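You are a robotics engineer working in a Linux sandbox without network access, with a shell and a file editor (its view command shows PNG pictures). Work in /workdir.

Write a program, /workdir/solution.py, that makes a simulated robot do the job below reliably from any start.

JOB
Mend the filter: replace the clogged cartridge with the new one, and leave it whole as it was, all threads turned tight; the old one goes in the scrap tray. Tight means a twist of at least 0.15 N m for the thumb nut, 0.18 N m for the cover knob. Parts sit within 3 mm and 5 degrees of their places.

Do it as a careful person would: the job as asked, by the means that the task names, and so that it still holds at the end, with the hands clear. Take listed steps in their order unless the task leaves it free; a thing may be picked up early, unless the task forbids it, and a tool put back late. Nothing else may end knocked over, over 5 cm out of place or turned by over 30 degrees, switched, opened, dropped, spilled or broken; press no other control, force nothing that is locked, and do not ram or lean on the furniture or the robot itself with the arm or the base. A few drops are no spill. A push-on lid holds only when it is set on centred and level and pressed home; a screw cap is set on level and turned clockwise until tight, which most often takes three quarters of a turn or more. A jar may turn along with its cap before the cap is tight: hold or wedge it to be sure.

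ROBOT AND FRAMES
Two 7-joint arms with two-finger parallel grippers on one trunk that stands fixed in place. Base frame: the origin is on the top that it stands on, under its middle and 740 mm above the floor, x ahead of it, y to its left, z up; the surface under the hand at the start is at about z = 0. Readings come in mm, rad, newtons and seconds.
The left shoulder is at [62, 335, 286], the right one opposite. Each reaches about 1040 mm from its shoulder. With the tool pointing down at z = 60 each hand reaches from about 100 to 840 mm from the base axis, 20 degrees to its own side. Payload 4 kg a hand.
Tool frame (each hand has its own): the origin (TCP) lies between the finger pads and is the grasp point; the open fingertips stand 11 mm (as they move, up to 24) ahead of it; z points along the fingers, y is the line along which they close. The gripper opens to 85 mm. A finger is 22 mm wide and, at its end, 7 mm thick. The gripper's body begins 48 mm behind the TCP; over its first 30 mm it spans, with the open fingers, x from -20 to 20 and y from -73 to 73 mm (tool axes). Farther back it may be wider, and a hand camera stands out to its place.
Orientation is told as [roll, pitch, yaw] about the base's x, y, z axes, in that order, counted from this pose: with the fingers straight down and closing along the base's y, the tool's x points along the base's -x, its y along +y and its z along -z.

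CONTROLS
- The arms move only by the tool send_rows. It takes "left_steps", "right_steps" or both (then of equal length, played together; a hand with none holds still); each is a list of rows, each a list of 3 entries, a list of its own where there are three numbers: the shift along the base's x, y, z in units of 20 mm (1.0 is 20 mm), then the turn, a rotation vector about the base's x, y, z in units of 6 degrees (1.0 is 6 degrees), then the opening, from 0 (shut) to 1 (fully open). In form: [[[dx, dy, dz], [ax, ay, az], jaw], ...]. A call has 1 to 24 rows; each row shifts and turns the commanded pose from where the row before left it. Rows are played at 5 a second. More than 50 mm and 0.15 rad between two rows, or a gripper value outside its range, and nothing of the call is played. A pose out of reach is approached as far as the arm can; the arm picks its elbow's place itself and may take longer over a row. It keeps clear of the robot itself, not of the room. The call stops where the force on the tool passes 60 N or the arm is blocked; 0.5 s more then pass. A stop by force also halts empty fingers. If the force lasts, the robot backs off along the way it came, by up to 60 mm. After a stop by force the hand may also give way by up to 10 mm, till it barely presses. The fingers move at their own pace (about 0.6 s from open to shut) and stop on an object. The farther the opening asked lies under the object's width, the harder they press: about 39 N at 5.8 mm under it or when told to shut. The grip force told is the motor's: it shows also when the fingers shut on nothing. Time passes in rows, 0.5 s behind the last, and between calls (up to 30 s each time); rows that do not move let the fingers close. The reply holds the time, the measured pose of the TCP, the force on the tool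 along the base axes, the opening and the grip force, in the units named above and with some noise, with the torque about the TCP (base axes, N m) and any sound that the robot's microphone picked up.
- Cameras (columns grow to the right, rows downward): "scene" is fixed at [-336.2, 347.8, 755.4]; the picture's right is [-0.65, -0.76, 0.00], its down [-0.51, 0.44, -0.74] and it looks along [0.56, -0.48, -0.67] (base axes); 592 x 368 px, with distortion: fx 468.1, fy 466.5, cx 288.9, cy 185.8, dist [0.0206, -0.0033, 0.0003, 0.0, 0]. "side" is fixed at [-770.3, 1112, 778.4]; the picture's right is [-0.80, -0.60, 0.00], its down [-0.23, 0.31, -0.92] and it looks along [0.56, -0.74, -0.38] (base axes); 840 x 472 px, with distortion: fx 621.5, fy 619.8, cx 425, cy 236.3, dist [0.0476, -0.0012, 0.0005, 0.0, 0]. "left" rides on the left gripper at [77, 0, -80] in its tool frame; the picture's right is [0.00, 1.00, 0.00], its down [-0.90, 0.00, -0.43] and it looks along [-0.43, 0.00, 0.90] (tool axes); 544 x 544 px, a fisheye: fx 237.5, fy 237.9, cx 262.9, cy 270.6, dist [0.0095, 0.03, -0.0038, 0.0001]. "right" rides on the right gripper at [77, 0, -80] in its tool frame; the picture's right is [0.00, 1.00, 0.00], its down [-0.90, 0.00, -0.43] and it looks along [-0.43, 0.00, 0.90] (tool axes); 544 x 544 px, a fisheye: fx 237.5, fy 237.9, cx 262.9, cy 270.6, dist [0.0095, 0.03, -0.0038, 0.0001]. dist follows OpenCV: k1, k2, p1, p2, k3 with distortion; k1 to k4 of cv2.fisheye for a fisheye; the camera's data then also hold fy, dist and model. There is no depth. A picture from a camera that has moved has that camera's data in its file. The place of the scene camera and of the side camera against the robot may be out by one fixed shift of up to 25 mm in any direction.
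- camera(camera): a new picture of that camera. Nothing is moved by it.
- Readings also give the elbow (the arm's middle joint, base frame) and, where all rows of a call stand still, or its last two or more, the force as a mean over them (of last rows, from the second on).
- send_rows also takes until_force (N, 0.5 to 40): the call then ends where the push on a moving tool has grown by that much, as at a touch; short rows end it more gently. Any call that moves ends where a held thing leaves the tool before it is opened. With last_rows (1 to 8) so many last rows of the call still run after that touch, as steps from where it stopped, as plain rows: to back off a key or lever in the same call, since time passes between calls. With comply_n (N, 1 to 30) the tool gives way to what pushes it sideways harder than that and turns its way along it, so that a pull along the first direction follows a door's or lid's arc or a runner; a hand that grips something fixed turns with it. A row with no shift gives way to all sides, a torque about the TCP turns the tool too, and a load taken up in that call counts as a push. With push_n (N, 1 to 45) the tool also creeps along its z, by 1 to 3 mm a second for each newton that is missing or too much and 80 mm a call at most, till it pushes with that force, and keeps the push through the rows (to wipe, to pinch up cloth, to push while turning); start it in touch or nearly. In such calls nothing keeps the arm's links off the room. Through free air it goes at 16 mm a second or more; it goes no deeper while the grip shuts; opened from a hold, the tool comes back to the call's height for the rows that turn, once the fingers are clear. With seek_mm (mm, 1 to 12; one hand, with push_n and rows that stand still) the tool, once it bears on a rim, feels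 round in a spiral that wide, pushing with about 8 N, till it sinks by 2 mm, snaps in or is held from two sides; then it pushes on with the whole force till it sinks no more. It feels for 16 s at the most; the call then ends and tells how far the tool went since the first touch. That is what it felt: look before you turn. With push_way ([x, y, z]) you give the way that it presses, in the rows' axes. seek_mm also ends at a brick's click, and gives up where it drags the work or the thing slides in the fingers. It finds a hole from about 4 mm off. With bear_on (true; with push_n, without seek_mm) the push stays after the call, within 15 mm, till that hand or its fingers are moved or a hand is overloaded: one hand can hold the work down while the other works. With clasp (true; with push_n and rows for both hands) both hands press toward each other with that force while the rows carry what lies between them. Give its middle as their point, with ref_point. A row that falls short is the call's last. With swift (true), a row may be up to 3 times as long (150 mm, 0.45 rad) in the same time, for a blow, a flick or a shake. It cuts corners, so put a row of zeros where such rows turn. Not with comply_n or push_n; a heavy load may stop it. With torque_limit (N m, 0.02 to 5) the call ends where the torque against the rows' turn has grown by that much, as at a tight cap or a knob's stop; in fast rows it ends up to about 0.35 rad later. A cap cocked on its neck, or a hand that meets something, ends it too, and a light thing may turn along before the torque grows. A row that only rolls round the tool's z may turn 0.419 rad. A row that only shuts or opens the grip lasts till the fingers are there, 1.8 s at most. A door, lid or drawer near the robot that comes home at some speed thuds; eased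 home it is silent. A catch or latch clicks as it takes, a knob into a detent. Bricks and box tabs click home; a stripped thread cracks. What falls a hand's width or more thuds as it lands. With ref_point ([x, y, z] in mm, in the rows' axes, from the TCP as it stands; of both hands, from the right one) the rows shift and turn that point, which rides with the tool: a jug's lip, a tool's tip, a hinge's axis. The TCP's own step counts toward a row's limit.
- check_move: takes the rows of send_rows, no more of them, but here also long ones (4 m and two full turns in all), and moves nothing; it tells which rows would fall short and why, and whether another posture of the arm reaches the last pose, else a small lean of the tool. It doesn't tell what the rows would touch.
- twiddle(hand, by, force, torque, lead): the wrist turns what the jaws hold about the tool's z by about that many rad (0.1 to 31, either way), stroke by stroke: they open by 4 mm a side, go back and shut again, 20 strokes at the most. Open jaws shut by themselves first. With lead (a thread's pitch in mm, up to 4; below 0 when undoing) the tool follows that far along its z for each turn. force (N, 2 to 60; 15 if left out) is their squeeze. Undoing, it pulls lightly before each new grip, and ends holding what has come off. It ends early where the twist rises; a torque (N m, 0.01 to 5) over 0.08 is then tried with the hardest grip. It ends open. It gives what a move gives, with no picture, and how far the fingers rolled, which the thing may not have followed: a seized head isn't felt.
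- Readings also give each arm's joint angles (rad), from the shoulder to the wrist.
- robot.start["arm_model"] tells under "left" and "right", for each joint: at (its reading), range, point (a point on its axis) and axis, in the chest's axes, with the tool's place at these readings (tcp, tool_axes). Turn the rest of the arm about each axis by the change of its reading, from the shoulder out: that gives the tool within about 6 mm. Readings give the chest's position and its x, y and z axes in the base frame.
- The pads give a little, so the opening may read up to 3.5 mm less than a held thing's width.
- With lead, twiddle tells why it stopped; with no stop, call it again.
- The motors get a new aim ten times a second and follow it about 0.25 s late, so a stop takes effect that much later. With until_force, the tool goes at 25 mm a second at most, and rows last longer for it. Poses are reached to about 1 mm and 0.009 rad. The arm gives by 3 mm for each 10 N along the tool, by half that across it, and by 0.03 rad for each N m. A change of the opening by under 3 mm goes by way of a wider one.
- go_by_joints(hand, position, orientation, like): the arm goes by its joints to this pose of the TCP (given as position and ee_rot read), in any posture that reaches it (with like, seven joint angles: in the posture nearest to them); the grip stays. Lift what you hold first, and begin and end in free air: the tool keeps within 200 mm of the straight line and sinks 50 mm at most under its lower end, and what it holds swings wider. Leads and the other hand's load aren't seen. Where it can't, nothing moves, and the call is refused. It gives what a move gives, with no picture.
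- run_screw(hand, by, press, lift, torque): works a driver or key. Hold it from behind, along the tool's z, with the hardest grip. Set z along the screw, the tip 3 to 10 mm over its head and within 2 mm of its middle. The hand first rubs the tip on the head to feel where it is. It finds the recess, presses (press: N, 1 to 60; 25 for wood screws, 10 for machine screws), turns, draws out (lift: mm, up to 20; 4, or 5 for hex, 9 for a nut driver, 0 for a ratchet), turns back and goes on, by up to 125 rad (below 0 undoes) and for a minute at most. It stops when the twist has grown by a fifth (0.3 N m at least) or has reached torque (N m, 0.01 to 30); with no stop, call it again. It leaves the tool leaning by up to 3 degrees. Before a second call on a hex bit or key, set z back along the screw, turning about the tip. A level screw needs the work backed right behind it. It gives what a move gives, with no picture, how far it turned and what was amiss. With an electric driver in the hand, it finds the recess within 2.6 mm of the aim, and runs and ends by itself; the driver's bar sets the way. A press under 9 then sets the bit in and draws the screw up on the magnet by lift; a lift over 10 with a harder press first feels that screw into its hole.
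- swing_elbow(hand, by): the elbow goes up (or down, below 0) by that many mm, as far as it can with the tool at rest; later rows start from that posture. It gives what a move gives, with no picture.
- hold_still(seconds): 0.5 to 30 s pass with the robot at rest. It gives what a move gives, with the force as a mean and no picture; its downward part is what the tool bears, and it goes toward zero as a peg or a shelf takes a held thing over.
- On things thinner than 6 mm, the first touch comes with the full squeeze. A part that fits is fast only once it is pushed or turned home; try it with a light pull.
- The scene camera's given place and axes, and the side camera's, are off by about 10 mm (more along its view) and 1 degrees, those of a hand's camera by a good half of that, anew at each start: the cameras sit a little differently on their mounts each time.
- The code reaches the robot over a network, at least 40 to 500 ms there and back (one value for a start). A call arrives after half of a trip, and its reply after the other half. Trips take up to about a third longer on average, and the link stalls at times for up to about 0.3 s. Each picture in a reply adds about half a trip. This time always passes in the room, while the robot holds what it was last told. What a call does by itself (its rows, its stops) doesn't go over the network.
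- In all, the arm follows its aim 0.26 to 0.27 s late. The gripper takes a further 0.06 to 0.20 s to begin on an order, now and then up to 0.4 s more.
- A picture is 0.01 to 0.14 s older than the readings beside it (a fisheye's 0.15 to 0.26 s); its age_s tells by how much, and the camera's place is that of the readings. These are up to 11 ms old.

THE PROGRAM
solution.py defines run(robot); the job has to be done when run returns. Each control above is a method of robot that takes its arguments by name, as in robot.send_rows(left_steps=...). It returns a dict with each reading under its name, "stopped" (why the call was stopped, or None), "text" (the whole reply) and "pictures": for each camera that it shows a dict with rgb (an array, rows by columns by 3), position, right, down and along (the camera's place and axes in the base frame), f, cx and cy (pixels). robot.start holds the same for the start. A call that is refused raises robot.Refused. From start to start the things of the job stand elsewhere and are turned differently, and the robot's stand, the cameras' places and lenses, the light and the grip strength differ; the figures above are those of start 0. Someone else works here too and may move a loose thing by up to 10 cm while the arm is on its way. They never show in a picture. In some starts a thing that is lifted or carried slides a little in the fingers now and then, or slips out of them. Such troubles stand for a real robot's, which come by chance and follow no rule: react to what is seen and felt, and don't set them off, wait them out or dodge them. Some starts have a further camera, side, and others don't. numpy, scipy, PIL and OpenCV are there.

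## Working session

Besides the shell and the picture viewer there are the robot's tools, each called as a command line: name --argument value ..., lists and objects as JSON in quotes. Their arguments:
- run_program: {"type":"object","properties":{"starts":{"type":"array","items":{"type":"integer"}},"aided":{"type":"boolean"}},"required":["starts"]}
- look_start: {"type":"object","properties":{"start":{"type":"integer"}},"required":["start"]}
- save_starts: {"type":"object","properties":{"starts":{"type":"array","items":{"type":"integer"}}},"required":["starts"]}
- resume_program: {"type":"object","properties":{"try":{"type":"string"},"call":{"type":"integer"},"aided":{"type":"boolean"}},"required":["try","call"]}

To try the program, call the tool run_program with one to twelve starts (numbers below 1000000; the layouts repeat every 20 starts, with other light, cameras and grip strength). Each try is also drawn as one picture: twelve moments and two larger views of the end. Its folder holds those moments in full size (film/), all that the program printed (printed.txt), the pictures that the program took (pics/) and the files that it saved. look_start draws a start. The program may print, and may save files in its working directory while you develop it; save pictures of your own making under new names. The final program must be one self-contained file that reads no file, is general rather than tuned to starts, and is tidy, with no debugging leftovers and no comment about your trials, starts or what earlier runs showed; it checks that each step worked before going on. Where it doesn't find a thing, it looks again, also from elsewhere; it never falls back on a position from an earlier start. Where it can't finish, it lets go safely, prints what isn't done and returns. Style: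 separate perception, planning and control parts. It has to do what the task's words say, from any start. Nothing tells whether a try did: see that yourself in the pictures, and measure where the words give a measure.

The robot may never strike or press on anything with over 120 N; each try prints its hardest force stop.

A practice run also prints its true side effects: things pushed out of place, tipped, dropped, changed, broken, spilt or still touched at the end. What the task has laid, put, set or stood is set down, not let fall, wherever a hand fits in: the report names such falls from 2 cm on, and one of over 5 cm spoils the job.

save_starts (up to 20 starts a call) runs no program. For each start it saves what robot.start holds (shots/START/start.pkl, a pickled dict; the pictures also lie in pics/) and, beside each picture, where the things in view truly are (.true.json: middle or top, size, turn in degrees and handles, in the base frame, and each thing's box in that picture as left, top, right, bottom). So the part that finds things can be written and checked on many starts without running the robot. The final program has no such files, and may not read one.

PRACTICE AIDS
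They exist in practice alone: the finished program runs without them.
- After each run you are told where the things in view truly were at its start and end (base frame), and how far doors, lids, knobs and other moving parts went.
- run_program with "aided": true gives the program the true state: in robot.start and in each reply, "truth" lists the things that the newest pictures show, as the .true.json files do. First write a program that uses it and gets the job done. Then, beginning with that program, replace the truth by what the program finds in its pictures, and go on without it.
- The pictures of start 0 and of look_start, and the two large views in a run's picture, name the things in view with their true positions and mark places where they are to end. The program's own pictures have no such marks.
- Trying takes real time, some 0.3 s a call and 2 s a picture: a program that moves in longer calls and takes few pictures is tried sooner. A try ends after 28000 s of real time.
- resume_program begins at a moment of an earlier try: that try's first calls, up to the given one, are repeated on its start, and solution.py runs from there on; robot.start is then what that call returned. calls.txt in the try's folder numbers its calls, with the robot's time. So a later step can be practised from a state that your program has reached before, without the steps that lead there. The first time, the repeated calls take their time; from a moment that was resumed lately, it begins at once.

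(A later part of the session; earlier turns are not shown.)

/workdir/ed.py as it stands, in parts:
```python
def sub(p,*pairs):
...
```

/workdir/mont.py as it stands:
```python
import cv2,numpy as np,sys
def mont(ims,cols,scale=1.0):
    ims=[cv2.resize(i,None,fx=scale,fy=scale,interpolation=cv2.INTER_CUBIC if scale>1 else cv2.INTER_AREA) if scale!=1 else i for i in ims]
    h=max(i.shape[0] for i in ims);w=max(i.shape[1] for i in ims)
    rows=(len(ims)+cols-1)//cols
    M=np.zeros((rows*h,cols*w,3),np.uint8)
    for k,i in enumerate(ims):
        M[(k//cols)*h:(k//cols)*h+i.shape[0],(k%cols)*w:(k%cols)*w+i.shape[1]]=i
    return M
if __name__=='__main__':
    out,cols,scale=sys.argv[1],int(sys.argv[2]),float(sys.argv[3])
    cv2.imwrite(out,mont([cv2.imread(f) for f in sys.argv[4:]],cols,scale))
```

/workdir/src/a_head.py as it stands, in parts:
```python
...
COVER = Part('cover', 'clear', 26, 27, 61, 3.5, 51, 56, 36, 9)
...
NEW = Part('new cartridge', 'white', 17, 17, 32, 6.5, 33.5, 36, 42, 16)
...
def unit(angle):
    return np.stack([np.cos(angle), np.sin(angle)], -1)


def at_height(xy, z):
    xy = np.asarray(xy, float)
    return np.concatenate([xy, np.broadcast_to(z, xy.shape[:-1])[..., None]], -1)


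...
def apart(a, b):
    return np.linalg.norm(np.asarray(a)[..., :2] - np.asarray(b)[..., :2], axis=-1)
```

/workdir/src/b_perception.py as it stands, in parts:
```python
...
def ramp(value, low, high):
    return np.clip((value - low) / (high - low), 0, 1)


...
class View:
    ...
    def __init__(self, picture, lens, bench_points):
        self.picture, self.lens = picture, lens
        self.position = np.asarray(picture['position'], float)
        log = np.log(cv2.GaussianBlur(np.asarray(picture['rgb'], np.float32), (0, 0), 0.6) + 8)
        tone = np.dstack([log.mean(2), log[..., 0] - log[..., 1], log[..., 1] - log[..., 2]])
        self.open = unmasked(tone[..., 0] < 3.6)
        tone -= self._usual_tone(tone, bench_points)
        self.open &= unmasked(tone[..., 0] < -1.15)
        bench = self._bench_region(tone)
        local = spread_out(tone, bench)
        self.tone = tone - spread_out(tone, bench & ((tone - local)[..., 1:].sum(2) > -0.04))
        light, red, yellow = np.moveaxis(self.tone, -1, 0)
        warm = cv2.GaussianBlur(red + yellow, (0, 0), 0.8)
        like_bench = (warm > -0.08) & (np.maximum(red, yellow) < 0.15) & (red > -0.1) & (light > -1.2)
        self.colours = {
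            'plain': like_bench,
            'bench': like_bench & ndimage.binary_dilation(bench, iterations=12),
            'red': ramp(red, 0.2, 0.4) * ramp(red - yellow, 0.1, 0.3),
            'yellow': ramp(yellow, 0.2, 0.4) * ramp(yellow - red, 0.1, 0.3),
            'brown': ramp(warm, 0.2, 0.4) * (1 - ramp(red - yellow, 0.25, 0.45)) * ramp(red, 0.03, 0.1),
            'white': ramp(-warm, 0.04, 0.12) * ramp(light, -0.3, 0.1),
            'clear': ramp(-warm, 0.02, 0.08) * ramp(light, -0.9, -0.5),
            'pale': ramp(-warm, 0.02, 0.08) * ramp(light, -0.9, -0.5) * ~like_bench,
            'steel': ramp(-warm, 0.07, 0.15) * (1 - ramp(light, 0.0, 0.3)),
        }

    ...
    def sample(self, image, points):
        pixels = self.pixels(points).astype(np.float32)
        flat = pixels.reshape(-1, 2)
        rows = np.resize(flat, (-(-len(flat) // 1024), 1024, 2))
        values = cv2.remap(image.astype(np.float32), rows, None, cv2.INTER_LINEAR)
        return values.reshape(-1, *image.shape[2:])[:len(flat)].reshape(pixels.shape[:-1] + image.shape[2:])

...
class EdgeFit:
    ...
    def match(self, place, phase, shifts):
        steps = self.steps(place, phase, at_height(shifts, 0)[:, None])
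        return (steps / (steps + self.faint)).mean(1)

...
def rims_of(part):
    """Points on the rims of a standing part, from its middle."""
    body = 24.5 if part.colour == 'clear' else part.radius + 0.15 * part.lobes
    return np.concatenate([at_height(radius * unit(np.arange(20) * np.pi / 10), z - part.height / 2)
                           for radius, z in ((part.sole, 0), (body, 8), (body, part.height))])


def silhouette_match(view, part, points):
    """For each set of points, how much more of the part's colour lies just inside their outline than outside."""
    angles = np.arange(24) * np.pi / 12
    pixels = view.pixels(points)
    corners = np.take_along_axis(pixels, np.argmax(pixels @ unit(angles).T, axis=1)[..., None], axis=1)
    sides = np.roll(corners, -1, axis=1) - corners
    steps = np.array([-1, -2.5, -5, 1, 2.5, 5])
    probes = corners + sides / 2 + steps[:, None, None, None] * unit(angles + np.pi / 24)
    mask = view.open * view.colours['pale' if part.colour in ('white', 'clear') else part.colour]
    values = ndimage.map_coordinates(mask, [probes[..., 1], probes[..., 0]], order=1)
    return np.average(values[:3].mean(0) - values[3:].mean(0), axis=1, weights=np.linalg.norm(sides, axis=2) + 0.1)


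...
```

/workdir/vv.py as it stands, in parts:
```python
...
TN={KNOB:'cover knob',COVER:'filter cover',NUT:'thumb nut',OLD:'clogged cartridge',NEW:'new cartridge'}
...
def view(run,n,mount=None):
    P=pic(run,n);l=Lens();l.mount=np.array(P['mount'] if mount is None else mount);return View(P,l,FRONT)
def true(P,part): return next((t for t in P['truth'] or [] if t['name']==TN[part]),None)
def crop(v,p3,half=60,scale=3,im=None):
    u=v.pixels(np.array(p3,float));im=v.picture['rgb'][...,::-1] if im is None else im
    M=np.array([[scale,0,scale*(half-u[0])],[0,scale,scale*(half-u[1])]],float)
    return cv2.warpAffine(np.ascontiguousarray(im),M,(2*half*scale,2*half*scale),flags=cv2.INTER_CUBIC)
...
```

```bash
cd /workdir && cat src/dev.py src/x1.py build.py ed.py mock.py lv.py vv.py t13.py t14.py t16.py t18.py
```

```text
import pickle as _pk, time as _tm, traceback as _tb, inspect as _ins
np.set_printoptions(precision=2, suppress=True, linewidth=200)
_LOG = []
_NAMES = {'cover knob': 'K', 'filter cover': 'C', 'thumb nut': 'N', 'clogged cartridge': 'O', 'new cartridge': 'W', 'vac scrap': 'T'}
_KEY = {'cover knob': 'K', 'cover': 'C', 'thumb nut': 'N', 'clogged cartridge': 'O', 'new cartridge': 'W'}
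_TRUTH = {}
def _log(*a):
    with open('log.txt', 'a') as f: f.write(' '.join(str(x) for x in a) + '\n')
def _f(v, n=1): return ','.join(('%.' + str(n) + 'f') % x for x in v)
class _Robot:
    def __init__(s, robot):
        s._r = robot; s.start = robot.start; s.Refused = robot.Refused; s.n = 0; s.pics = 0; s.clock = 0
    def __getattr__(s, name):
        def call(**k):
            s.n += 1
            who = [f.function for f in _ins.stack(0)[1:6] if f.function not in ('play', '<genexpr>', '<lambda>', 'wrap')][:2]
            try: r = getattr(s._r, name)(**k)
            except Exception as e:
                _log(' ', s.n, name, 'REFUSED', str(e)[:300]); raise
            side = k.get('hand') or k.get('camera') or next((x[:-6] for x in k if x.endswith('_steps')), None) or s.side
            s.side = side
            if name == 'camera':
                _TRUTH.clear(); out = []
                for t in r.get('truth') or []:
                    if t['name'] in _NAMES:
                        _TRUTH[_NAMES[t['name']]] = t
                        out.append('%s%s' % (_NAMES[t['name']], _f(t.get('centre', t.get('top')), 0)) + ('/t%d' % t['tilt'] if t.get('tilt') else '') + ('/y%d' % t['yaw'] if t['name'] in ('cover knob', 'vac scrap', 'thumb nut') else ''))
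                s.pics += 1
                P = dict(r['pictures'][side]); P['truth'] = r.get('truth'); P['mount'] = next(h.lens.mount for h in _CREW[0].hands if h.side == side)
                _pk.dump(P, open('p%03d.pkl' % s.n, 'wb'))
                _log(' ', s.n, 'PIC', side, ' '.join(out))
            elif name == 'check_move':
                if 'fall short' in r['text']: _log(' ', s.n, 'check NO', r['text'][:200].replace('\n', ' '))
            else:
                s.clock = r['clock']
                o = {a: b for a, b in k.items() if not a.endswith('_steps') and a not in ('hand', 'like', 'position', 'orientation')}
                rows = next((len(b) for a, b in k.items() if a.endswith('_steps')), '')
                extra = [l for l in r['text'].split('\n') if not l.startswith(('left', 'right', 'chest', 'clock', 'stopped'))]
                _log(' ', s.n, 't%.0f' % r['clock'], side[0].upper(), '<'.join(who), rows, *('%s=%s' % x for x in o.items()), 'p', _f(r[side + '_position']), 'r', _f(r[side + '_ee_rot'], 3),
                     'F', _f(r.get(side + '_mean force', r[side + '_wrist_force'])), 'Tz', r[side + '_torque'][2], 'w', r[side + '_width'], 'q', _f(r[side + '_joint angles']) + ',' + _f(r[side + '_elbow'], 0),
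                     ('STOP ' + r['stopped'][11:75]) if r['stopped'] else '', ' | '.join(extra)[:200])
            return r
        return call
_CREW = []
def _trace(cls, *names):
    for name in names:
        def make(f, name):
            def wrap(self, *a, **k):
                if isinstance(self, Crew) and not _CREW: _CREW.append(self)
                _log('#', name, *[getattr(x, 'name', None) or getattr(x, 'side', None) or x for x in a], k and {a: getattr(b, 'side', b) for a, b in k.items()} or '')
                r = f(self, *a, **k)
                if r is not None and not hasattr(r, 'picture'): _log('#', name, '->', r)
                if name in ('study_knob', 'survey'): _log('#  stud', self.bench.stud, 'worker', self.worker.side, [h.lens.mount * [1, 1, 1, 57, 57, 57] for h in self.hands], self.bench.tray, self.bench.loose.values())
                if name == 'locate_tray': _log('#  tray', self.bench.tray)
                return r
            return wrap
        if hasattr(cls, name): setattr(cls, name, make(getattr(cls, name), name))
_trace(Crew, 'survey', 'study_knob', 'locate_tray', 'pick', 'put_down', 'fetch', 'put_in_tray', 'scrap', 'search', 'stand_up', 'is_scrapped')
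_trace(Job, 'recover', 'find')
_TROUBLES = []
_ROBOT = []
def _noted(self, *a):
    Exception.__init__(self, *a); _TROUBLES.append('%d:%s' % (_ROBOT[0].n, a[0])); _log('# !!! TROUBLE', a[0])
Failure.__init__ = _noted
_trace(Filter, 'take_off', 'set_on', 'screw_on', 'feel_foot', 'slide_on', 'plan_strokes', 'tighten', 'screw_down', 'search')
_fit_part = fit_part
def fit_part(view, part, guess, foot, reach=10):
    fix = _fit_part(view, part, guess, foot, reach)
    t = _TRUTH.get(_KEY[part.name])
    _log('   fit', part.name, 'foot %.1f' % foot, 'at', _f(fix.place), 'guess-off', _f(fix.place - np.asarray(guess)[:2]), 'ph %.0f e %.2f c %.2f' % (np.degrees(fix.phase) % 60, fix.edges, fix.colour), '' if fix.sure else 'UNSURE',
         ('err ' + _f(fix.place - t['centre'][:2]) + ' truefoot %d' % t['foot_top_z'][0]) if t else '')
    return fix
_run = run
def run(robot):
    r = _Robot(robot); _ROBOT.append(r); t = _tm.process_time()
    try:
        _run(r)
        print('returned at t=%.0f calls=%d pics=%d cpu=%.0f' % (r.clock, r.n, r.pics, _tm.process_time() - t), *_TROUBLES[:6], sep='; ')
    except Exception as e:
        _log(_tb.format_exc())
        print('EXC t=%.0f call %d' % (r.clock, r.n), repr(e)[:200], *_TROUBLES[:6], sep='; ')
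        for _ in range(1): r.hold_still(seconds=1); r.camera(camera=r.side)
_trace(Crew, 'tumble')
def _views(crew, part, tag):
    place = crew.bench.loose[part]
    hand = next(h for h in crew.hands if h not in crew.resting)
    hand.opening = 85
    _log('# VIEWS', tag, part.name, 'heading', hand.pose[3])
    for z, twists in ((130, (0, 0.8, -0.8)), (110, (1.9, 1.4, 0.8)), (110, (-1.9, -1.4, -0.8))):
        if any(crew.go(hand, pose) for pose in vantages(hand.base, place, z + part.height, twists)):
            crew.look(hand)
            t = _TRUTH.get(_KEY[part.name]); _log('# TRUTH', tag, t)
            if t: place = np.array(t['centre'][:2])
    crew.bench.loose[part] = place
    return np.array(t['centre'])
def _run(robot):
    job = Job(robot); crew = job.crew
    for name, step in job.steps[:4]:
        assert not job.attempt(step)
    for part in (KNOB, NEW, COVER, NUT):
        try:
            hand = min(crew.hands, key=lambda h: abs(apart(h.base, crew.bench.loose[part]) - 450))
            crew.use(hand); crew.locate(hand, part)
            c = _views(crew, part, 'upright')
            c[:2] = crew.locate(hand, part).place
            axis = np.array([0, 0, -1.0])
            for tag in ('lying', 'inverted'):
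                try: crew.tumble(part, Posture(c, axis))
                except Lost as e: _log('# not spotted'); crew.bench.loose[part] = e.place
                hand = next(h for h in crew.hands if h not in crew.resting)
                axis = np.r_[unit(hand.pose[3]) * np.sign(hand.grip_tilt), 0]
                _log('# AXIS foot-to-top is', -axis)
                c = _views(crew, part, tag)
        except Failure as e:
            _log('# gave up', e); job.empty_hands()
    for name, step in job.steps[4:]:
        if job.attempt(step): break
    job.attempt(job.withdraw)
import sys,glob
src=''.join(open(f).read() for f in sorted(glob.glob('/workdir/src/[a-w]_*.py')))
open('/workdir/lib.py','w').write(src)
if len(sys.argv)>1:
    for extra in sys.argv[1:]:
        if extra!='final': src+='\n\n'+open(f'/workdir/src/{extra}.py').read()
    open('/workdir/solution.py','w').write(src.rstrip('\n')+'\n')
def sub(p,*pairs):
    p='/workdir/src/'+p;s=open(p).read()
    for a,b in pairs:
        if isinstance(a,tuple):
            i=s.index(a[0]);j=s.index(a[1],i) if a[1] else len(s);s=s[:i]+b+s[j:]
        else:
            assert s.count(a)==1,(a,s.count(a));s=s.replace(a,b)
    open(p,'w').write(s)
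"""offline smoke test: kinematic mock robot, truth-based perception stubs (real survey pictures)"""
import sys,importlib,numpy as np,traceback,time
from scipy.spatial.transform import Rotation as Rot
from data import sv
from base import Kin,rot_of,rpy_of
import lib as S
class Refused(Exception):pass
class Mock:
    Refused=Refused
    def __init__(s,n):
        s.V,s.T,st=sv(n);s.start=st;s.K={k:Kin(st,k) for k in('left','right')}
        s.p={k:np.array(st[k+'_position'],float) for k in s.K};s.R={k:rot_of(st[k+'_ee_rot']) for k in s.K}
        s.q={k:np.array(st[k+'_joint angles']) for k in s.K};s.w={k:85. for k in s.K};s.held={k:None for k in s.K}
        s.stud=np.array(s.T['cover knob']['centre'][:2])
        s.parts={p:np.r_[s.stud,p.seat] for p in(S.KNOB,S.COVER,S.NUT,S.OLD)};s.parts[S.NEW]=np.r_[s.T['new cartridge']['centre'][:2],0]
        s.tray=S.Tray(np.array(s.T['vac scrap']['top'][:2]),np.radians(s.T['vac scrap']['yaw']))
        s.turn={S.KNOB:0.,S.NUT:0.};s.t=0;s.calls=0;s.pics=0;s.tz=0;s.maxz=0;s.high=0;s.notes=[]
    def reply(s,stop=None):
        r={'stopped':stop,'text':'','clock':s.t};s.t+=1;s.calls+=1
        for k in s.K:r.update({k+'_position':s.p[k].copy(),k+'_ee_rot':rpy_of(s.R[k]),k+'_width':s.w[k],k+'_torque':[0,0,s.tz],k+'_joint angles':s.q[k],k+'_wrist_force':[0,0,0],k+'_mean force':[0,0,0]})
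        return r
    def ik(s,k,p,R,q):
        q,e=s.K[k].ik(p,R,q,25);return q,e<5e-3
    def check_move(s,**a):
        (k,rows),=a.items();k=k[:-6];p,R,q=s.p[k],s.R[k],s.q[k];s.calls+=1
        assert len(rows)<=24
        for d,w,j in rows:
            p=p+np.array(d)*20;R=Rot.from_rotvec(np.array(w)*np.radians(6)).as_matrix()@R
            q,ok=s.ik(k,p,R,q)
            if not ok:return{'text':'fall short'}
        return{'text':'ok'}
    def send_rows(s,until_force=None,torque_limit=None,push_n=None,seek_mm=None,**a):
        (k,rows),=a.items();k=k[:-6];assert 1<=len(rows)<=24
        for d,w,j in rows:
            d=np.array(d)*20;w=np.array(w)*np.radians(6);s.t+=.2
            assert np.linalg.norm(d)<=50 and(np.linalg.norm(w)<=.15 or(np.linalg.norm(w)<=.419 and np.linalg.norm(d)<.3)),(d,w)
            h=s.held[k]
            if j*85>s.w[k] and h:s.notes.append('%s:%s@%d,%d'%(k[0],h.name[:7],*s.parts[h][:2]));s.held[k]=h=None
            if not h:
                s.w[k]=j*85
                c=[p for p,x in s.parts.items() if S.apart(x,s.p[k])<9 and abs(x[2]+p.grip-s.p[k][2])<5 and j*85<p.width]
                if c:h=s.held[k]=c[0];s.w[k]=h.width
            s.tz=0
            if not h and until_force and j*85<21 and d[2]<0:
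                top=max(x[2]+p.height for p,x in s.parts.items() if S.apart(x,s.stud)<3)+24
                if s.p[k][2]+d[2]<top:s.p[k]=np.r_[s.p[k][:2],top];return s.reply('force as was asked')
            if h:
                x=s.parts[h];on=S.apart(x,s.stud)<3
                if h.pitch and on and x[2]<h.seat+6*h.pitch+1 and(s.turn[h]<37.7 or w[2]<-.01):
                    s.turn[h]=min(s.turn[h],37.7)+w[2];x[2]=h.seat+h.pitch*s.turn[h]/6.283;s.tz=max(0,-s.turn[h]*1.8)
                    if torque_limit and s.tz>torque_limit and w[2]<0:s.turn[h]-=w[2];s.tz=0;return s.reply('torque')
                    if until_force and d[2]>1:return s.reply('force as was asked')
                else:
                    floor=h.seat+6*h.pitch if on else 4 if s.tray.depth(x[:2])>0 else 0
                    if x[2]+d[2]<floor-.5 and d[2]<0:assert until_force;s.p[k]=s.p[k]-[0,0,x[2]-floor];x[2]=floor;return s.reply('force as was asked')
                    x+=d;s.maxz=max(s.maxz,x[2]);s.high+=.2*(x[2]>60 and not on)
            s.p[k]=s.p[k]+d;s.R[k]=Rot.from_rotvec(w).as_matrix()@s.R[k];s.q[k],ok=s.ik(k,s.p[k],s.R[k],s.q[k])
        return s.reply()
    def hold_still(s,seconds):return s.reply()
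    def go_by_joints(s,hand,position,orientation,like):
        s.p[hand]=np.array(position);s.R[hand]=rot_of(orientation);s.q[hand],e=s.K[hand].ik(s.p[hand],s.R[hand],like);assert e<1e-3
        return s.reply()
    def camera(s,camera):
        s.pics+=1;return{'pictures':{camera:s.V[camera]}}
def one(n):
    M=Mock(n);cache={}
    def look(self,hand):
        M.pics+=1
        if hand.side not in cache:cache[hand.side]=S.View(M.V[hand.side],hand.lens,self.bench.sample_points(M.V[hand.side]['position']))
        return cache[hand.side]
    S.Crew.look=look
    S.fit_part=lambda v,p,g,f,reach=10:S.Fix(M.parts[p][:2].copy(),0.3,.8,1)
    S.spot_part=lambda v,p,g,r,f:S.fit_part(v,p,g,0);S.lies_in_tray=lambda *a:True
    S.share_of=lambda *a:1;S.find_tray=lambda v:M.tray;S.Lens.calibrate=lambda *a:M.stud.copy()
    t=time.time()
    def noted(self,*a):Exception.__init__(self,*a);M.errs.append(a[0])
    S.Failure.__init__=noted;M.errs=[]
    try:S.run(M);res='ok %s'%M.errs
    except S.Failure as e:res='FAIL '+str(e)
    except Exception:res=traceback.format_exc()
    return'%d %s t=%.0f calls=%d pics=%d maxz=%.0f high=%.0f cpu=%.0f %s'%(n,res,M.t,M.calls,M.pics,M.maxz,M.high,time.time()-t,' '.join(x for x in M.notes if '%d,%d'%tuple(M.stud) not in x and S.apart(M.stud,np.array(x.split('@')[1].split(','),float))>4))
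if __name__=='__main__':
    from multiprocessing import Pool
    L=[int(x) for x in sys.argv[1:]] or range(20,40)
    with Pool(2,maxtasksperchild=1) as P:
        for r in P.imap(one,L):print(r,flush=True)
"""lv.py run_start [from to] [mode]: compact log. mode s=summary (default), a=all"""
import sys,re,glob
f=glob.glob(f'/workdir/runs/{sys.argv[1]}*/log.txt')[0]
a,b=(int(sys.argv[2]),int(sys.argv[3])) if len(sys.argv)>3 else (0,10**6)
mode=sys.argv[4] if len(sys.argv)>4 else 's'
n=0;study=False
for l in open(f):
    l=l.rstrip()
    m=re.match(r'  (\d+) ',l)
    if m:n=int(m.group(1))
    if not a<=n<=b:continue
    if l.startswith('# ') and not l.startswith('#  '):study=l.startswith('# study_knob') and '->' not in l
    if mode=='s':
        if study or l.startswith(('#  stud','# plan_s')) or (m and ' PIC ' in l) or ('is_held_back' in l and 'STOP' in l):continue
        if m and not re.search(r'STOP|NO|REFU|\||sound|thud',l):continue
    l=re.sub(r'STOP row (\d+) \(\w+ hand\): (the )?(\w+ \w+).*?( \| |$)',r'STOP\1 \3 ',l)
    if 'q' not in mode:l=re.sub(r' q [-\d.,]+','',l)
    l=re.sub(r' r [-\d.]+,[-\d.]+,',' y',l) if 'r' not in mode else l
    l=l.replace('until_force','uf').replace('torque_limit','tl').replace('clogged cartridge','OLD').replace('new cartridge','NEW').replace('cover knob','KNOB').replace('thumb nut','NUT').replace('guess-off','d').replace('truefoot','tf').replace(' ph 0','')
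    print(l.strip()[:190])
"""helpers to load dev pictures"""
import pickle,glob,numpy as np,cv2
from lib import *
from mont import mont
FRONT=GRID[(GRID[...,0]>60)&(GRID[...,0]<400)&(abs(GRID[...,1])<350)][::7]
TN={KNOB:'cover knob',COVER:'filter cover',NUT:'thumb nut',OLD:'clogged cartridge',NEW:'new cartridge'}
def pics(run): return sorted(int(f[-7:-4]) for f in glob.glob(f'/workdir/runs/{run}/p[0-9][0-9][0-9].pkl'))
def pic(run,n): return pickle.load(open(f'/workdir/runs/{run}/p{n:03d}.pkl','rb'))
def view(run,n,mount=None):
    P=pic(run,n);l=Lens();l.mount=np.array(P['mount'] if mount is None else mount);return View(P,l,FRONT)
def true(P,part): return next((t for t in P['truth'] or [] if t['name']==TN[part]),None)
def crop(v,p3,half=60,scale=3,im=None):
    u=v.pixels(np.array(p3,float));im=v.picture['rgb'][...,::-1] if im is None else im
    M=np.array([[scale,0,scale*(half-u[0])],[0,scale,scale*(half-u[1])]],float)
    return cv2.warpAffine(np.ascontiguousarray(im),M,(2*half*scale,2*half*scale),flags=cv2.INTER_CUBIC)
if __name__=='__main__':
    import sys
    ims=[]
    for n in sys.argv[2:]:
        im=pic(sys.argv[1],int(n))['rgb'][...,::-1].copy();cv2.putText(im,n,(4,20),0,0.7,(0,255,255),2);ims.append(im)
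    cv2.imwrite('/workdir/v/a.png',mont(ims,min(3,len(ims))))
import sys,numpy as np,mock,lib as S
from multiprocessing import Pool
def run(robot):
    job=S.Job(robot);crew=job.crew;out=[]
    for name,step in job.steps[:4]: assert not job.attempt(step)
    for part in (S.KNOB,S.NEW,S.COVER,S.NUT):
        for axis in ([0,0,-1],[1,0,0],[0,1,0],[-.7,-.7,0]):
            axis=np.array(axis,float);p=np.r_[crew.bench.loose[part],part.height/2 if axis[2] else part.radius]
            ways=sorted([(*w,h.side) for h in crew.hands for w in S.tumble_options(crew.bench,h.base,part,S.Posture(p,axis))],key=lambda w:w[0])
            out.append('%s%d:'%(part.name[:3],len(ways))+('%.2f(%.2f>%.2f)'%(ways[0][0],ways[0][1][4],ways[0][2]) if ways else ''))
    robot.notes=[];print(' '.join(out),flush=True)
S.run=run
if __name__=='__main__':
    with Pool(2,maxtasksperchild=1) as P:
        for r in P.imap(mock.one,[int(x) for x in sys.argv[1:]]):print(r[:300],flush=True)
import sys,re
from vv import *
def sets(run):
    """(part,tag,[pic numbers]) from VIEWS blocks"""
    out=[];cur=None
    for l in open(f'runs/{run}/log.txt'):
        m=re.match(r'# VIEWS (\w+) (.*) heading',l)
        if m:cur=[next(p for p in TN if p.name==m.group(2)),m.group(1),[]];out.append(cur)
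        elif l.startswith(('# tumble','# scrap','# locate')):cur=None
        m=re.match(r'  (\d+) PIC',l)
        if m and cur and len(cur[2])<3:cur[2].append(int(m.group(1)))
    return out
if __name__=='__main__':
    ims=[]
    for run in sys.argv[2:]:
      for part,tag,ns in sets(run):
        if part.name!=sys.argv[1]:continue
        for n in ns:
            v=view(run,n);t=true(v.picture,part)
            if not t:continue
            half=60 if part is COVER else 36
            im=crop(v,t['centre'],half,180//half*1);im=cv2.resize(im,(300,300));cv2.putText(im,'%s %d t%d'%(run[-2:],n,t['tilt']),(4,16),0,0.55,(0,255,255),1);ims.append(im)
    cv2.imwrite('v/a.png',mont(ims,6))
from t14 import *
import time,os
np.set_printoptions(precision=2,suppress=True)
rng=np.random.default_rng(1)
for run in sys.argv[1:]:
    for part,tag,ns in sets(run):
        V=[view(run,n) for n in ns];t=true(V[-1].picture,part) if V else None
        if not t or os.environ.get('P',part.name)!=part.name:continue
        if 'R' in os.environ:part=part._replace(**eval(os.environ['R']))
        t0=time.time();ps=fit_posture(V,part,np.array(t['centre'][:2])+rng.uniform(-12,12,2));p=max(ps,key=lambda p:p.match)
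        print(run[-2:],part.name[:9].ljust(9),len(V),'tilt %3d fit %3.0f'%(t['tilt'],np.degrees(p.lean)),'way-yaw %4.0f'%((np.degrees(p.way)-t['yaw']+180)%360-180),'err',np.round(p.centre-t['centre'],1),'m',np.array([q.match for q in ps]),'%.1fs'%(time.time()-t0))
from t14 import *
R=pickle.load(open('v/t17.pkl','rb'))
items=[(r[5],r[6],0) for r in R if r[0]=='new cartridge' and r[1] and r[5][:3]!='023'][::2]
for run in ['023_start64','023_start68','023_start70','023_start72']:
    items+=[(run,n,tag=='inverted') for p,tag,ns in sets(run) if p is NEW and tag!='lying' for n in ns]
out={0:[],1:[]}
for run,n,inv in items:
    v=view(run,n);t=true(v.picture,NEW);f=fit_part(v,NEW,t['centre'],0,4)
    ring=lambda r:v.sample(v.tone,at_height(f.place+r*unit(np.arange(16)*np.pi/8),32)).mean(0)
    d=ring(2)-ring(12);out[int(inv)].append((run[1:3]+run[-2:],round(float(d[0]),2),round(float(d[1]+d[2]),2)))
for k in out:print(k,' '.join('%s:%s/%s'%x for x in sorted(out[k],key=lambda x:x[1])))
```

```bash
cd /workdir && cat t17.py && python3 - <<'E'
import pickle,numpy as np
R=pickle.load(open('v/t17.pkl','rb'))
print(len(R),R[0])
for name in set(r[0] for r in R):
    for ok in (True,False):
        x=sorted((round(r[2],2) if isinstance(r[2],float) else r[2],round(r[3],2),round(r[4],2),r[5][1:3]+r[5][-2:],r[6]) for r in R if r[0]==name and bool(r[1])==ok)
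        print(name,ok,len(x),x[:6] if ok else x[-6:])
E
nproc; ls runs | tail -40
```

```text
"""upright silhouette match at all logged spot/locate fits"""
from vv import *
import re,sys
from multiprocessing import Pool
def one(run):
    out=[];n=None;cache={}
    for l in open(f'runs/{run}/log.txt'):
        m=re.match(r'  (\d+) PIC',l)
        if m:n=int(m.group(1))
        m=re.match(r'   fit (.*) foot 0.0 at ([-\d.]+),([-\d.]+) .* e ([\d.]+) c ([\d.]+) (UNSURE)?',l)
        if m and not m.group(6):
            part=next(p for p in TN if p.name==m.group(1));xy=np.array([float(m.group(2)),float(m.group(3))])
            if n not in cache:cache={n:view(run,n)}
            v=cache[n];t=true(v.picture,part)
            s=silhouette_match(v,part,(rims_of(part)+np.r_[xy,part.height/2])[None])[0]
            good=bool(t and apart(t['centre'],xy)<4 and t['tilt']%180<5)
            out.append((part.name,good,s,float(m.group(4)),float(m.group(5)),run,n,t and t['tilt'],np.linalg.norm(v.position-np.r_[xy,part.height])))
    return out
if __name__=='__main__':
    runs=[r[5:] for p in sys.argv[1:] for r in sorted(glob.glob(f'runs/{p}*'))]
    with Pool(2) as P:R=sum(P.map(one,runs),[])
    pickle.dump(R,open('v/t17.pkl','wb'))
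    for name in sorted({r[0] for r in R}):
        g=sorted([r for r in R if r[0]==name and r[1]],key=lambda r:r[2]);b=sorted([r for r in R if r[0]==name and not r[1]],key=lambda r:-r[2])
        print(name,'good',len(g),'pct',np.round(np.percentile([r[2] for r in g],[0,2,10,50]),2),'worst',[(round(r[2],2),r[5][1:3]+r[5][-2:],r[6],int(r[8])) for r in g[:5]])
        print('   bad',len(b),[(round(r[2],2),r[3],r[4],r[7]) for r in b[:14]])
539 ('cover knob', True, np.float64(0.8574582288947574), 0.83, 1.0, '021_start47', 136, 0, np.float64(173.51017261244368))
clogged cartridge True 6 [(np.float64(0.68), 0.81, 1.0, '2262', 263), (np.float64(0.8), 0.79, 1.0, '2149', 254), (np.float64(0.82), 0.77, 1.0, '2262', 260), (np.float64(0.87), 0.71, 1.0, '2262', 257), (np.float64(0.89), 0.7, 1.0, '2149', 257), (np.float64(0.91), 0.74, 1.0, '2149', 251)]
clogged cartridge False 0 []
new cartridge True 91 [(np.float64(0.4), 0.74, 1.0, '2148', 268), (np.float64(0.43), 0.8, 1.0, '2147', 269), (np.float64(0.44), 0.77, 1.0, '2149', 299), (np.float64(0.5), 0.71, 1.0, '2372', 396), (np.float64(0.51), 0.76, 1.0, '2149', 287), (np.float64(0.54), 0.78, 1.0, '2149', 283)]
new cartridge False 7 [(np.float64(0.61), 0.76, 1.0, '2370', 533), (np.float64(0.66), 0.77, 1.0, '2370', 530), (np.float64(0.7), 0.44, 1.0, '2370', 351), (np.float64(0.71), 0.51, 0.76, '2372', 373), (np.float64(0.73), 0.42, 1.0, '2368', 372), (np.float64(0.84), 0.77, 1.0, '2370', 523)]
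cover knob True 80 [(np.float64(0.38), 0.44, 0.81, '2368', 303), (np.float64(0.79), 0.76, 1.0, '2152', 462), (np.float64(0.79), 0.83, 1.0, '2258', 145), (np.float64(0.8), 0.82, 1.0, '2258', 400), (np.float64(0.8), 0.83, 1.0, '2258', 388), (np.float64(0.81), 0.79, 1.0, '2149', 449)]
cover knob False 5 [(np.float64(0.33), 0.67, 0.81, '2370', 302), (np.float64(0.4), 0.57, 0.88, '2370', 269), (np.float64(0.46), 0.57, 0.97, '2372', 337), (np.float64(0.48), 0.61, 0.9, '2368', 265), (np.float64(0.73), 0.66, 0.92, '2158', 172)]
thumb nut True 100 [(np.float64(0.72), 0.81, 1.0, '2364', 465), (np.float64(0.74), 0.81, 1.0, '2259', 286), (np.float64(0.74), 0.82, 1.0, '2156', 233), (np.float64(0.75), 0.8, 1.0, '2157', 242), (np.float64(0.75), 0.8, 1.0, '2157', 307), (np.float64(0.75), 0.82, 1.0, '2154', 341)]
thumb nut False 156 [(np.float64(0.81), 0.82, 1.0, '2364', 656), (np.float64(0.81), 0.82, 1.0, '2364', 662), (np.float64(0.82), 0.82, 1.0, '2364', 742), (np.float64(0.82), 0.82, 1.0, '2364', 745), (np.float64(0.84), 0.82, 1.0, '2364', 659), (np.float64(0.89), 0.8, 1.0, '2364', 748)]
cover True 82 [(np.float64(0.44), 0.58, 0.98, '2152', 155), (np.float64(0.45), 0.58, 0.98, '2152', 433), (np.float64(0.47), 0.49, 1.0, '2252', 160), (np.float64(0.48), 0.47, 1.0, '2252', 365), (np.float64(0.49), 0.59, 0.98, '2152', 399), (np.float64(0.51), 0.53, 0.81, '2372', 489)]
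cover False 12 [(np.float64(0.58), 0.43, 1.0, '2364', 400), (np.float64(0.6), 0.43, 1.0, '2364', 374), (np.float64(0.62), 0.52, 0.96, '2372', 438), (np.float64(0.65), 0.47, 0.61, '2368', 468), (np.float64(0.65), 0.47, 0.61, '2368', 468), (np.float64(0.8), 0.53, 1.0, '2370', 415)]
2
015_start35
015_start36
015_start37
015_start38
015_start39
016_start40
016_start41
017_start40
018_start40
019_start41
019_start42
019_start43
019_start44
019_start45
019_start46
020_start42
021_start47
021_start48
021_start49
021_start50
021_start51
021_start52
021_start53
021_start54
021_start55
021_start56
021_start57
021_start58
022_start52
022_start55
022_start58
022_start59
022_start60
022_start61
022_start62
022_start63
023_start64
023_start68
023_start70
023_start72
```

```bash
cd /workdir && python3 - <<'E'
from vv import *
ims=[]
for run,n,part in [('021_start48',268,NEW),('021_start47',269,NEW),('021_start49',299,NEW),('021_start52',155,COVER),('022_start52',160,COVER)]:
    v=view(run,n);t=true(v.picture,part)
    a=crop(v,t['centre'],60,2);b=crop(v,t['centre'],60,2,(np.dstack([v.colours['pale']*v.open]*3)*255).astype(np.uint8))
    ims.append(np.vstack([a,b]))
cv2.imwrite('v/a.png',np.hstack(ims))
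E
```

```text
(no output)
```

View /workdir/v/a.png

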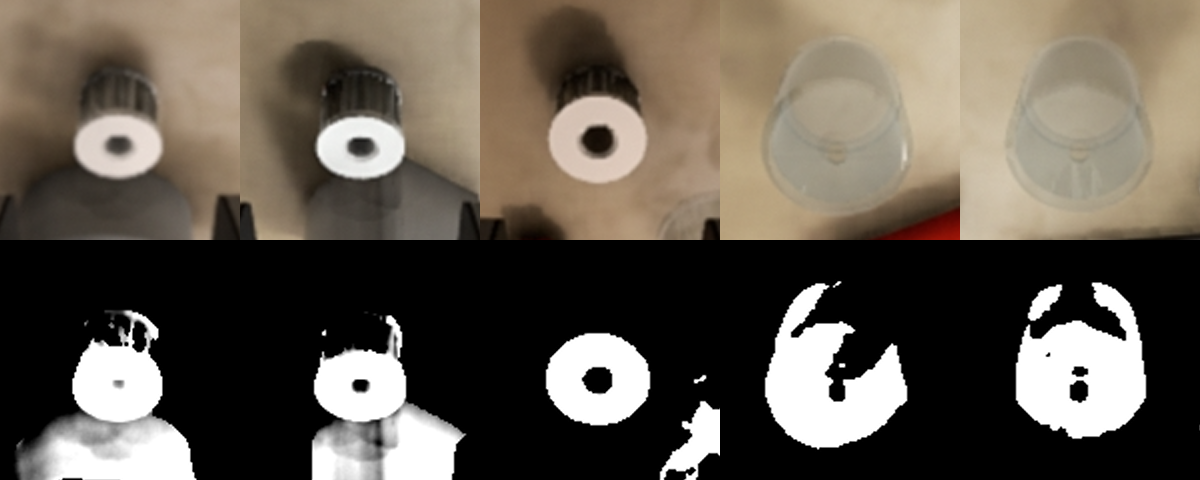

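```bash
cd /workdir && cat > t19.py <<'E'
from vv import *
import re,sys
from multiprocessing import Pool
def one(run):
    out=[];n=None;cache={}
    for l in open(f'runs/{run}/log.txt'):
        m=re.match(r'  (\d+) PIC',l)
        if m:n=int(m.group(1))
        m=re.match(r'   fit (cover|new cartridge) foot 0.0 at ([-\d.]+),([-\d.]+) .* e ([\d.]+) c ([\d.]+) (UNSURE)?',l)
        if m and not m.group(6):
            part=next(p for p in TN if p.name==m.group(1));xy=np.array([float(m.group(2)),float(m.group(3))])
            if n not in cache:cache={n:view(run,n)}
            v=cache[n];t=true(v.picture,part)
            if not t:continue
            warm=cv2.GaussianBlur(v.tone[...,1]+v.tone[...,2],(0,0),0.8);light=v.tone[...,0]
            old=v.colours['pale'];res=[]
            for mask in (old,~v.colours['plain']&(warm<0.1),np.maximum(ramp(-warm,0.04,0.1),light<-1.2)):
                v.colours['pale']=mask
                face=xy+(part.radius+part.bore)/2*unit(np.linspace(0,2*np.pi,24))
                res+=[silhouette_match(v,part,(rims_of(part)+np.r_[xy,part.height/2])[None])[0],v.sample(mask,at_height(face,part.height)).mean()]
            v.colours['pale']=old
            kind='good' if apart(t['centre'],xy)<4 and t['tilt']%180<5 else 'far' if apart(t['centre'],xy)>50 else 'other'
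            out.append((part.name,kind,res,float(m.group(5)),run,n))
    return out
if __name__=='__main__':
    runs=[r[5:] for p in sys.argv[1:] for r in sorted(glob.glob(f'runs/{p}*'))]
    with Pool(2) as P:R=sum(P.map(one,runs),[])
    for name in sorted({r[0] for r in R}):
        g=np.array([r[2]+[r[3]] for r in R if r[0]==name and r[1]=='good'])
        print(name,len(g));print(np.round(np.percentile(g,[0,3,10,50],axis=0),2))
        for r in R:
            if r[0]==name and r[1]=='far':print('  far',np.round(r[2],2),r[3:])
E
OMP_NUM_THREADS=1 python3 t19.py 019 021 022 023
```

```text
cover 100
[[0.44 0.64 0.34 0.64 0.52 0.69 0.81]
 [0.48 0.87 0.42 0.87 0.57 0.92 0.98]
 [0.62 1.   0.51 1.   0.68 0.99 1.  ]
 [0.86 1.   0.82 1.   0.82 1.   1.  ]]
  far [-0.14  0.42 -0.18  0.42 -0.14  0.49] (0.58, '023_start64', 397)
  far [-0.08  0.19 -0.1   0.19 -0.07  0.33] (0.55, '023_start64', 472)
  far [0.08 0.89 0.06 1.   0.07 1.  ] (0.89, '023_start64', 550)
  far [-0.03  0.59 -0.2   0.6  -0.01  0.67] (0.77, '023_start64', 611)
  far [-0.05  1.   -0.1   1.   -0.07  1.  ] (1.0, '023_start70', 483)
new cartridge 103
[[0.   0.   0.   0.   0.   0.   1.  ]
 [0.43 1.   0.46 1.   0.51 1.   1.  ]
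 [0.55 1.   0.64 1.   0.58 1.   1.  ]
 [0.69 1.   0.81 1.   0.72 1.   1.  ]]
  far [-0.01  0.84 -0.01  1.    0.    1.  ] (0.72, '023_start64', 306)
```

```bash
cd /workdir && python3 - <<'E'
from ed import sub
sub('b_perception.py',("'pale': ramp(-warm, 0.02, 0.08) * ramp(light, -0.9, -0.5) * ~like_bench,","'grey': np.maximum(ramp(-warm, 0.04, 0.1), light < -1.2),"),
 ("view.colours['pale' if","view.colours['grey' if"))
E
python3 build.py; OMP_NUM_THREADS=1 python3 t16.py 023_start64 023_start68 023_start70 023_start72 | grep -E "cover  |new"
```

```text
64 new cartr 3 tilt   0 fit   0 way-yaw -108 err [1.  1.3 0. ] m [0.77 0.58] 0.6s
64 new cartr 3 tilt  90 fit  90 way-yaw  -90 err [1.  0.2 0. ] m [0.63 0.88] 0.5s
64 new cartr 3 tilt 180 fit   0 way-yaw   83 err [0.9 0.8 0. ] m [0.78 0.62] 0.6s
64 cover     3 tilt   0 fit   0 way-yaw  131 err [ 1.2 -0.8 -0.5] m [0.88 0.44 0.6 ] 0.4s
64 cover     3 tilt  90 fit  90 way-yaw   88 err [1.1 0.4 1. ] m [0.41 0.87 0.37] 0.5s
64 cover     3 tilt  90 fit  90 way-yaw  -93 err [ 1.9 -0.6  1. ] m [0.56 0.81 0.45] 0.5s
68 new cartr 3 tilt   0 fit   0 way-yaw -107 err [-1.   0.1  0. ] m [0.73 0.6 ] 0.6s
68 new cartr 3 tilt  90 fit  90 way-yaw   87 err [-1.1 -0.2  0. ] m [0.57 0.75] 0.7s
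68 new cartr 3 tilt 180 fit   0 way-yaw  -71 err [-1.1 -0.2  0. ] m [0.71 0.59] 0.5s
68 cover     3 tilt   0 fit   0 way-yaw   79 err [-0.  -0.9 -0.5] m [0.8  0.47 0.58] 0.8s
68 cover     3 tilt  90 fit  90 way-yaw   89 err [-0.8 -2.   1. ] m [0.33 0.8  0.31] 0.5s
68 cover     3 tilt 180 fit 180 way-yaw  -66 err [-0.  -1.3 -0.5] m [0.52 0.42 0.78] 0.7s
70 new cartr 3 tilt   0 fit   0 way-yaw -175 err [2.3 1.1 0. ] m [0.66 0.55] 0.8s
70 new cartr 3 tilt  90 fit  90 way-yaw   92 err [-0.9  1.2  0. ] m [0.58 0.76] 0.6s
70 new cartr 3 tilt 180 fit   0 way-yaw    2 err [-0.1  0.9  0. ] m [0.74 0.59] 0.8s
70 cover     3 tilt   0 fit   0 way-yaw   50 err [ 1.1  1.3 -0.5] m [0.9  0.45 0.63] 0.7s
70 cover     3 tilt  90 fit  90 way-yaw   88 err [1.1 0.5 1. ] m [0.36 0.88 0.36] 0.6s
70 cover     3 tilt  90 fit  90 way-yaw   91 err [1.  0.7 1. ] m [0.38 0.9  0.35] 0.7s
72 new cartr 3 tilt   0 fit   0 way-yaw  -36 err [-0.5 -0.2  0. ] m [0.75 0.59] 0.5s
72 new cartr 3 tilt  90 fit  90 way-yaw   90 err [0.1 0.8 1. ] m [0.57 0.78] 0.7s
72 new cartr 3 tilt 180 fit   0 way-yaw   45 err [-0.8  0.3  0. ] m [0.78 0.59] 0.7s
72 cover     3 tilt   0 fit   0 way-yaw  107 err [ 0.3  1.1 -0.5] m [0.84 0.41 0.61] 0.8s
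72 cover     2 tilt  90 fit  90 way-yaw   90 err [-0.9  0.1  1. ] m [0.31 0.84 0.33] 0.4s
72 cover     3 tilt 180 fit 180 way-yaw  155 err [-0.   1.1 -0.5] m [0.63 0.41 0.78] 0.8s
```

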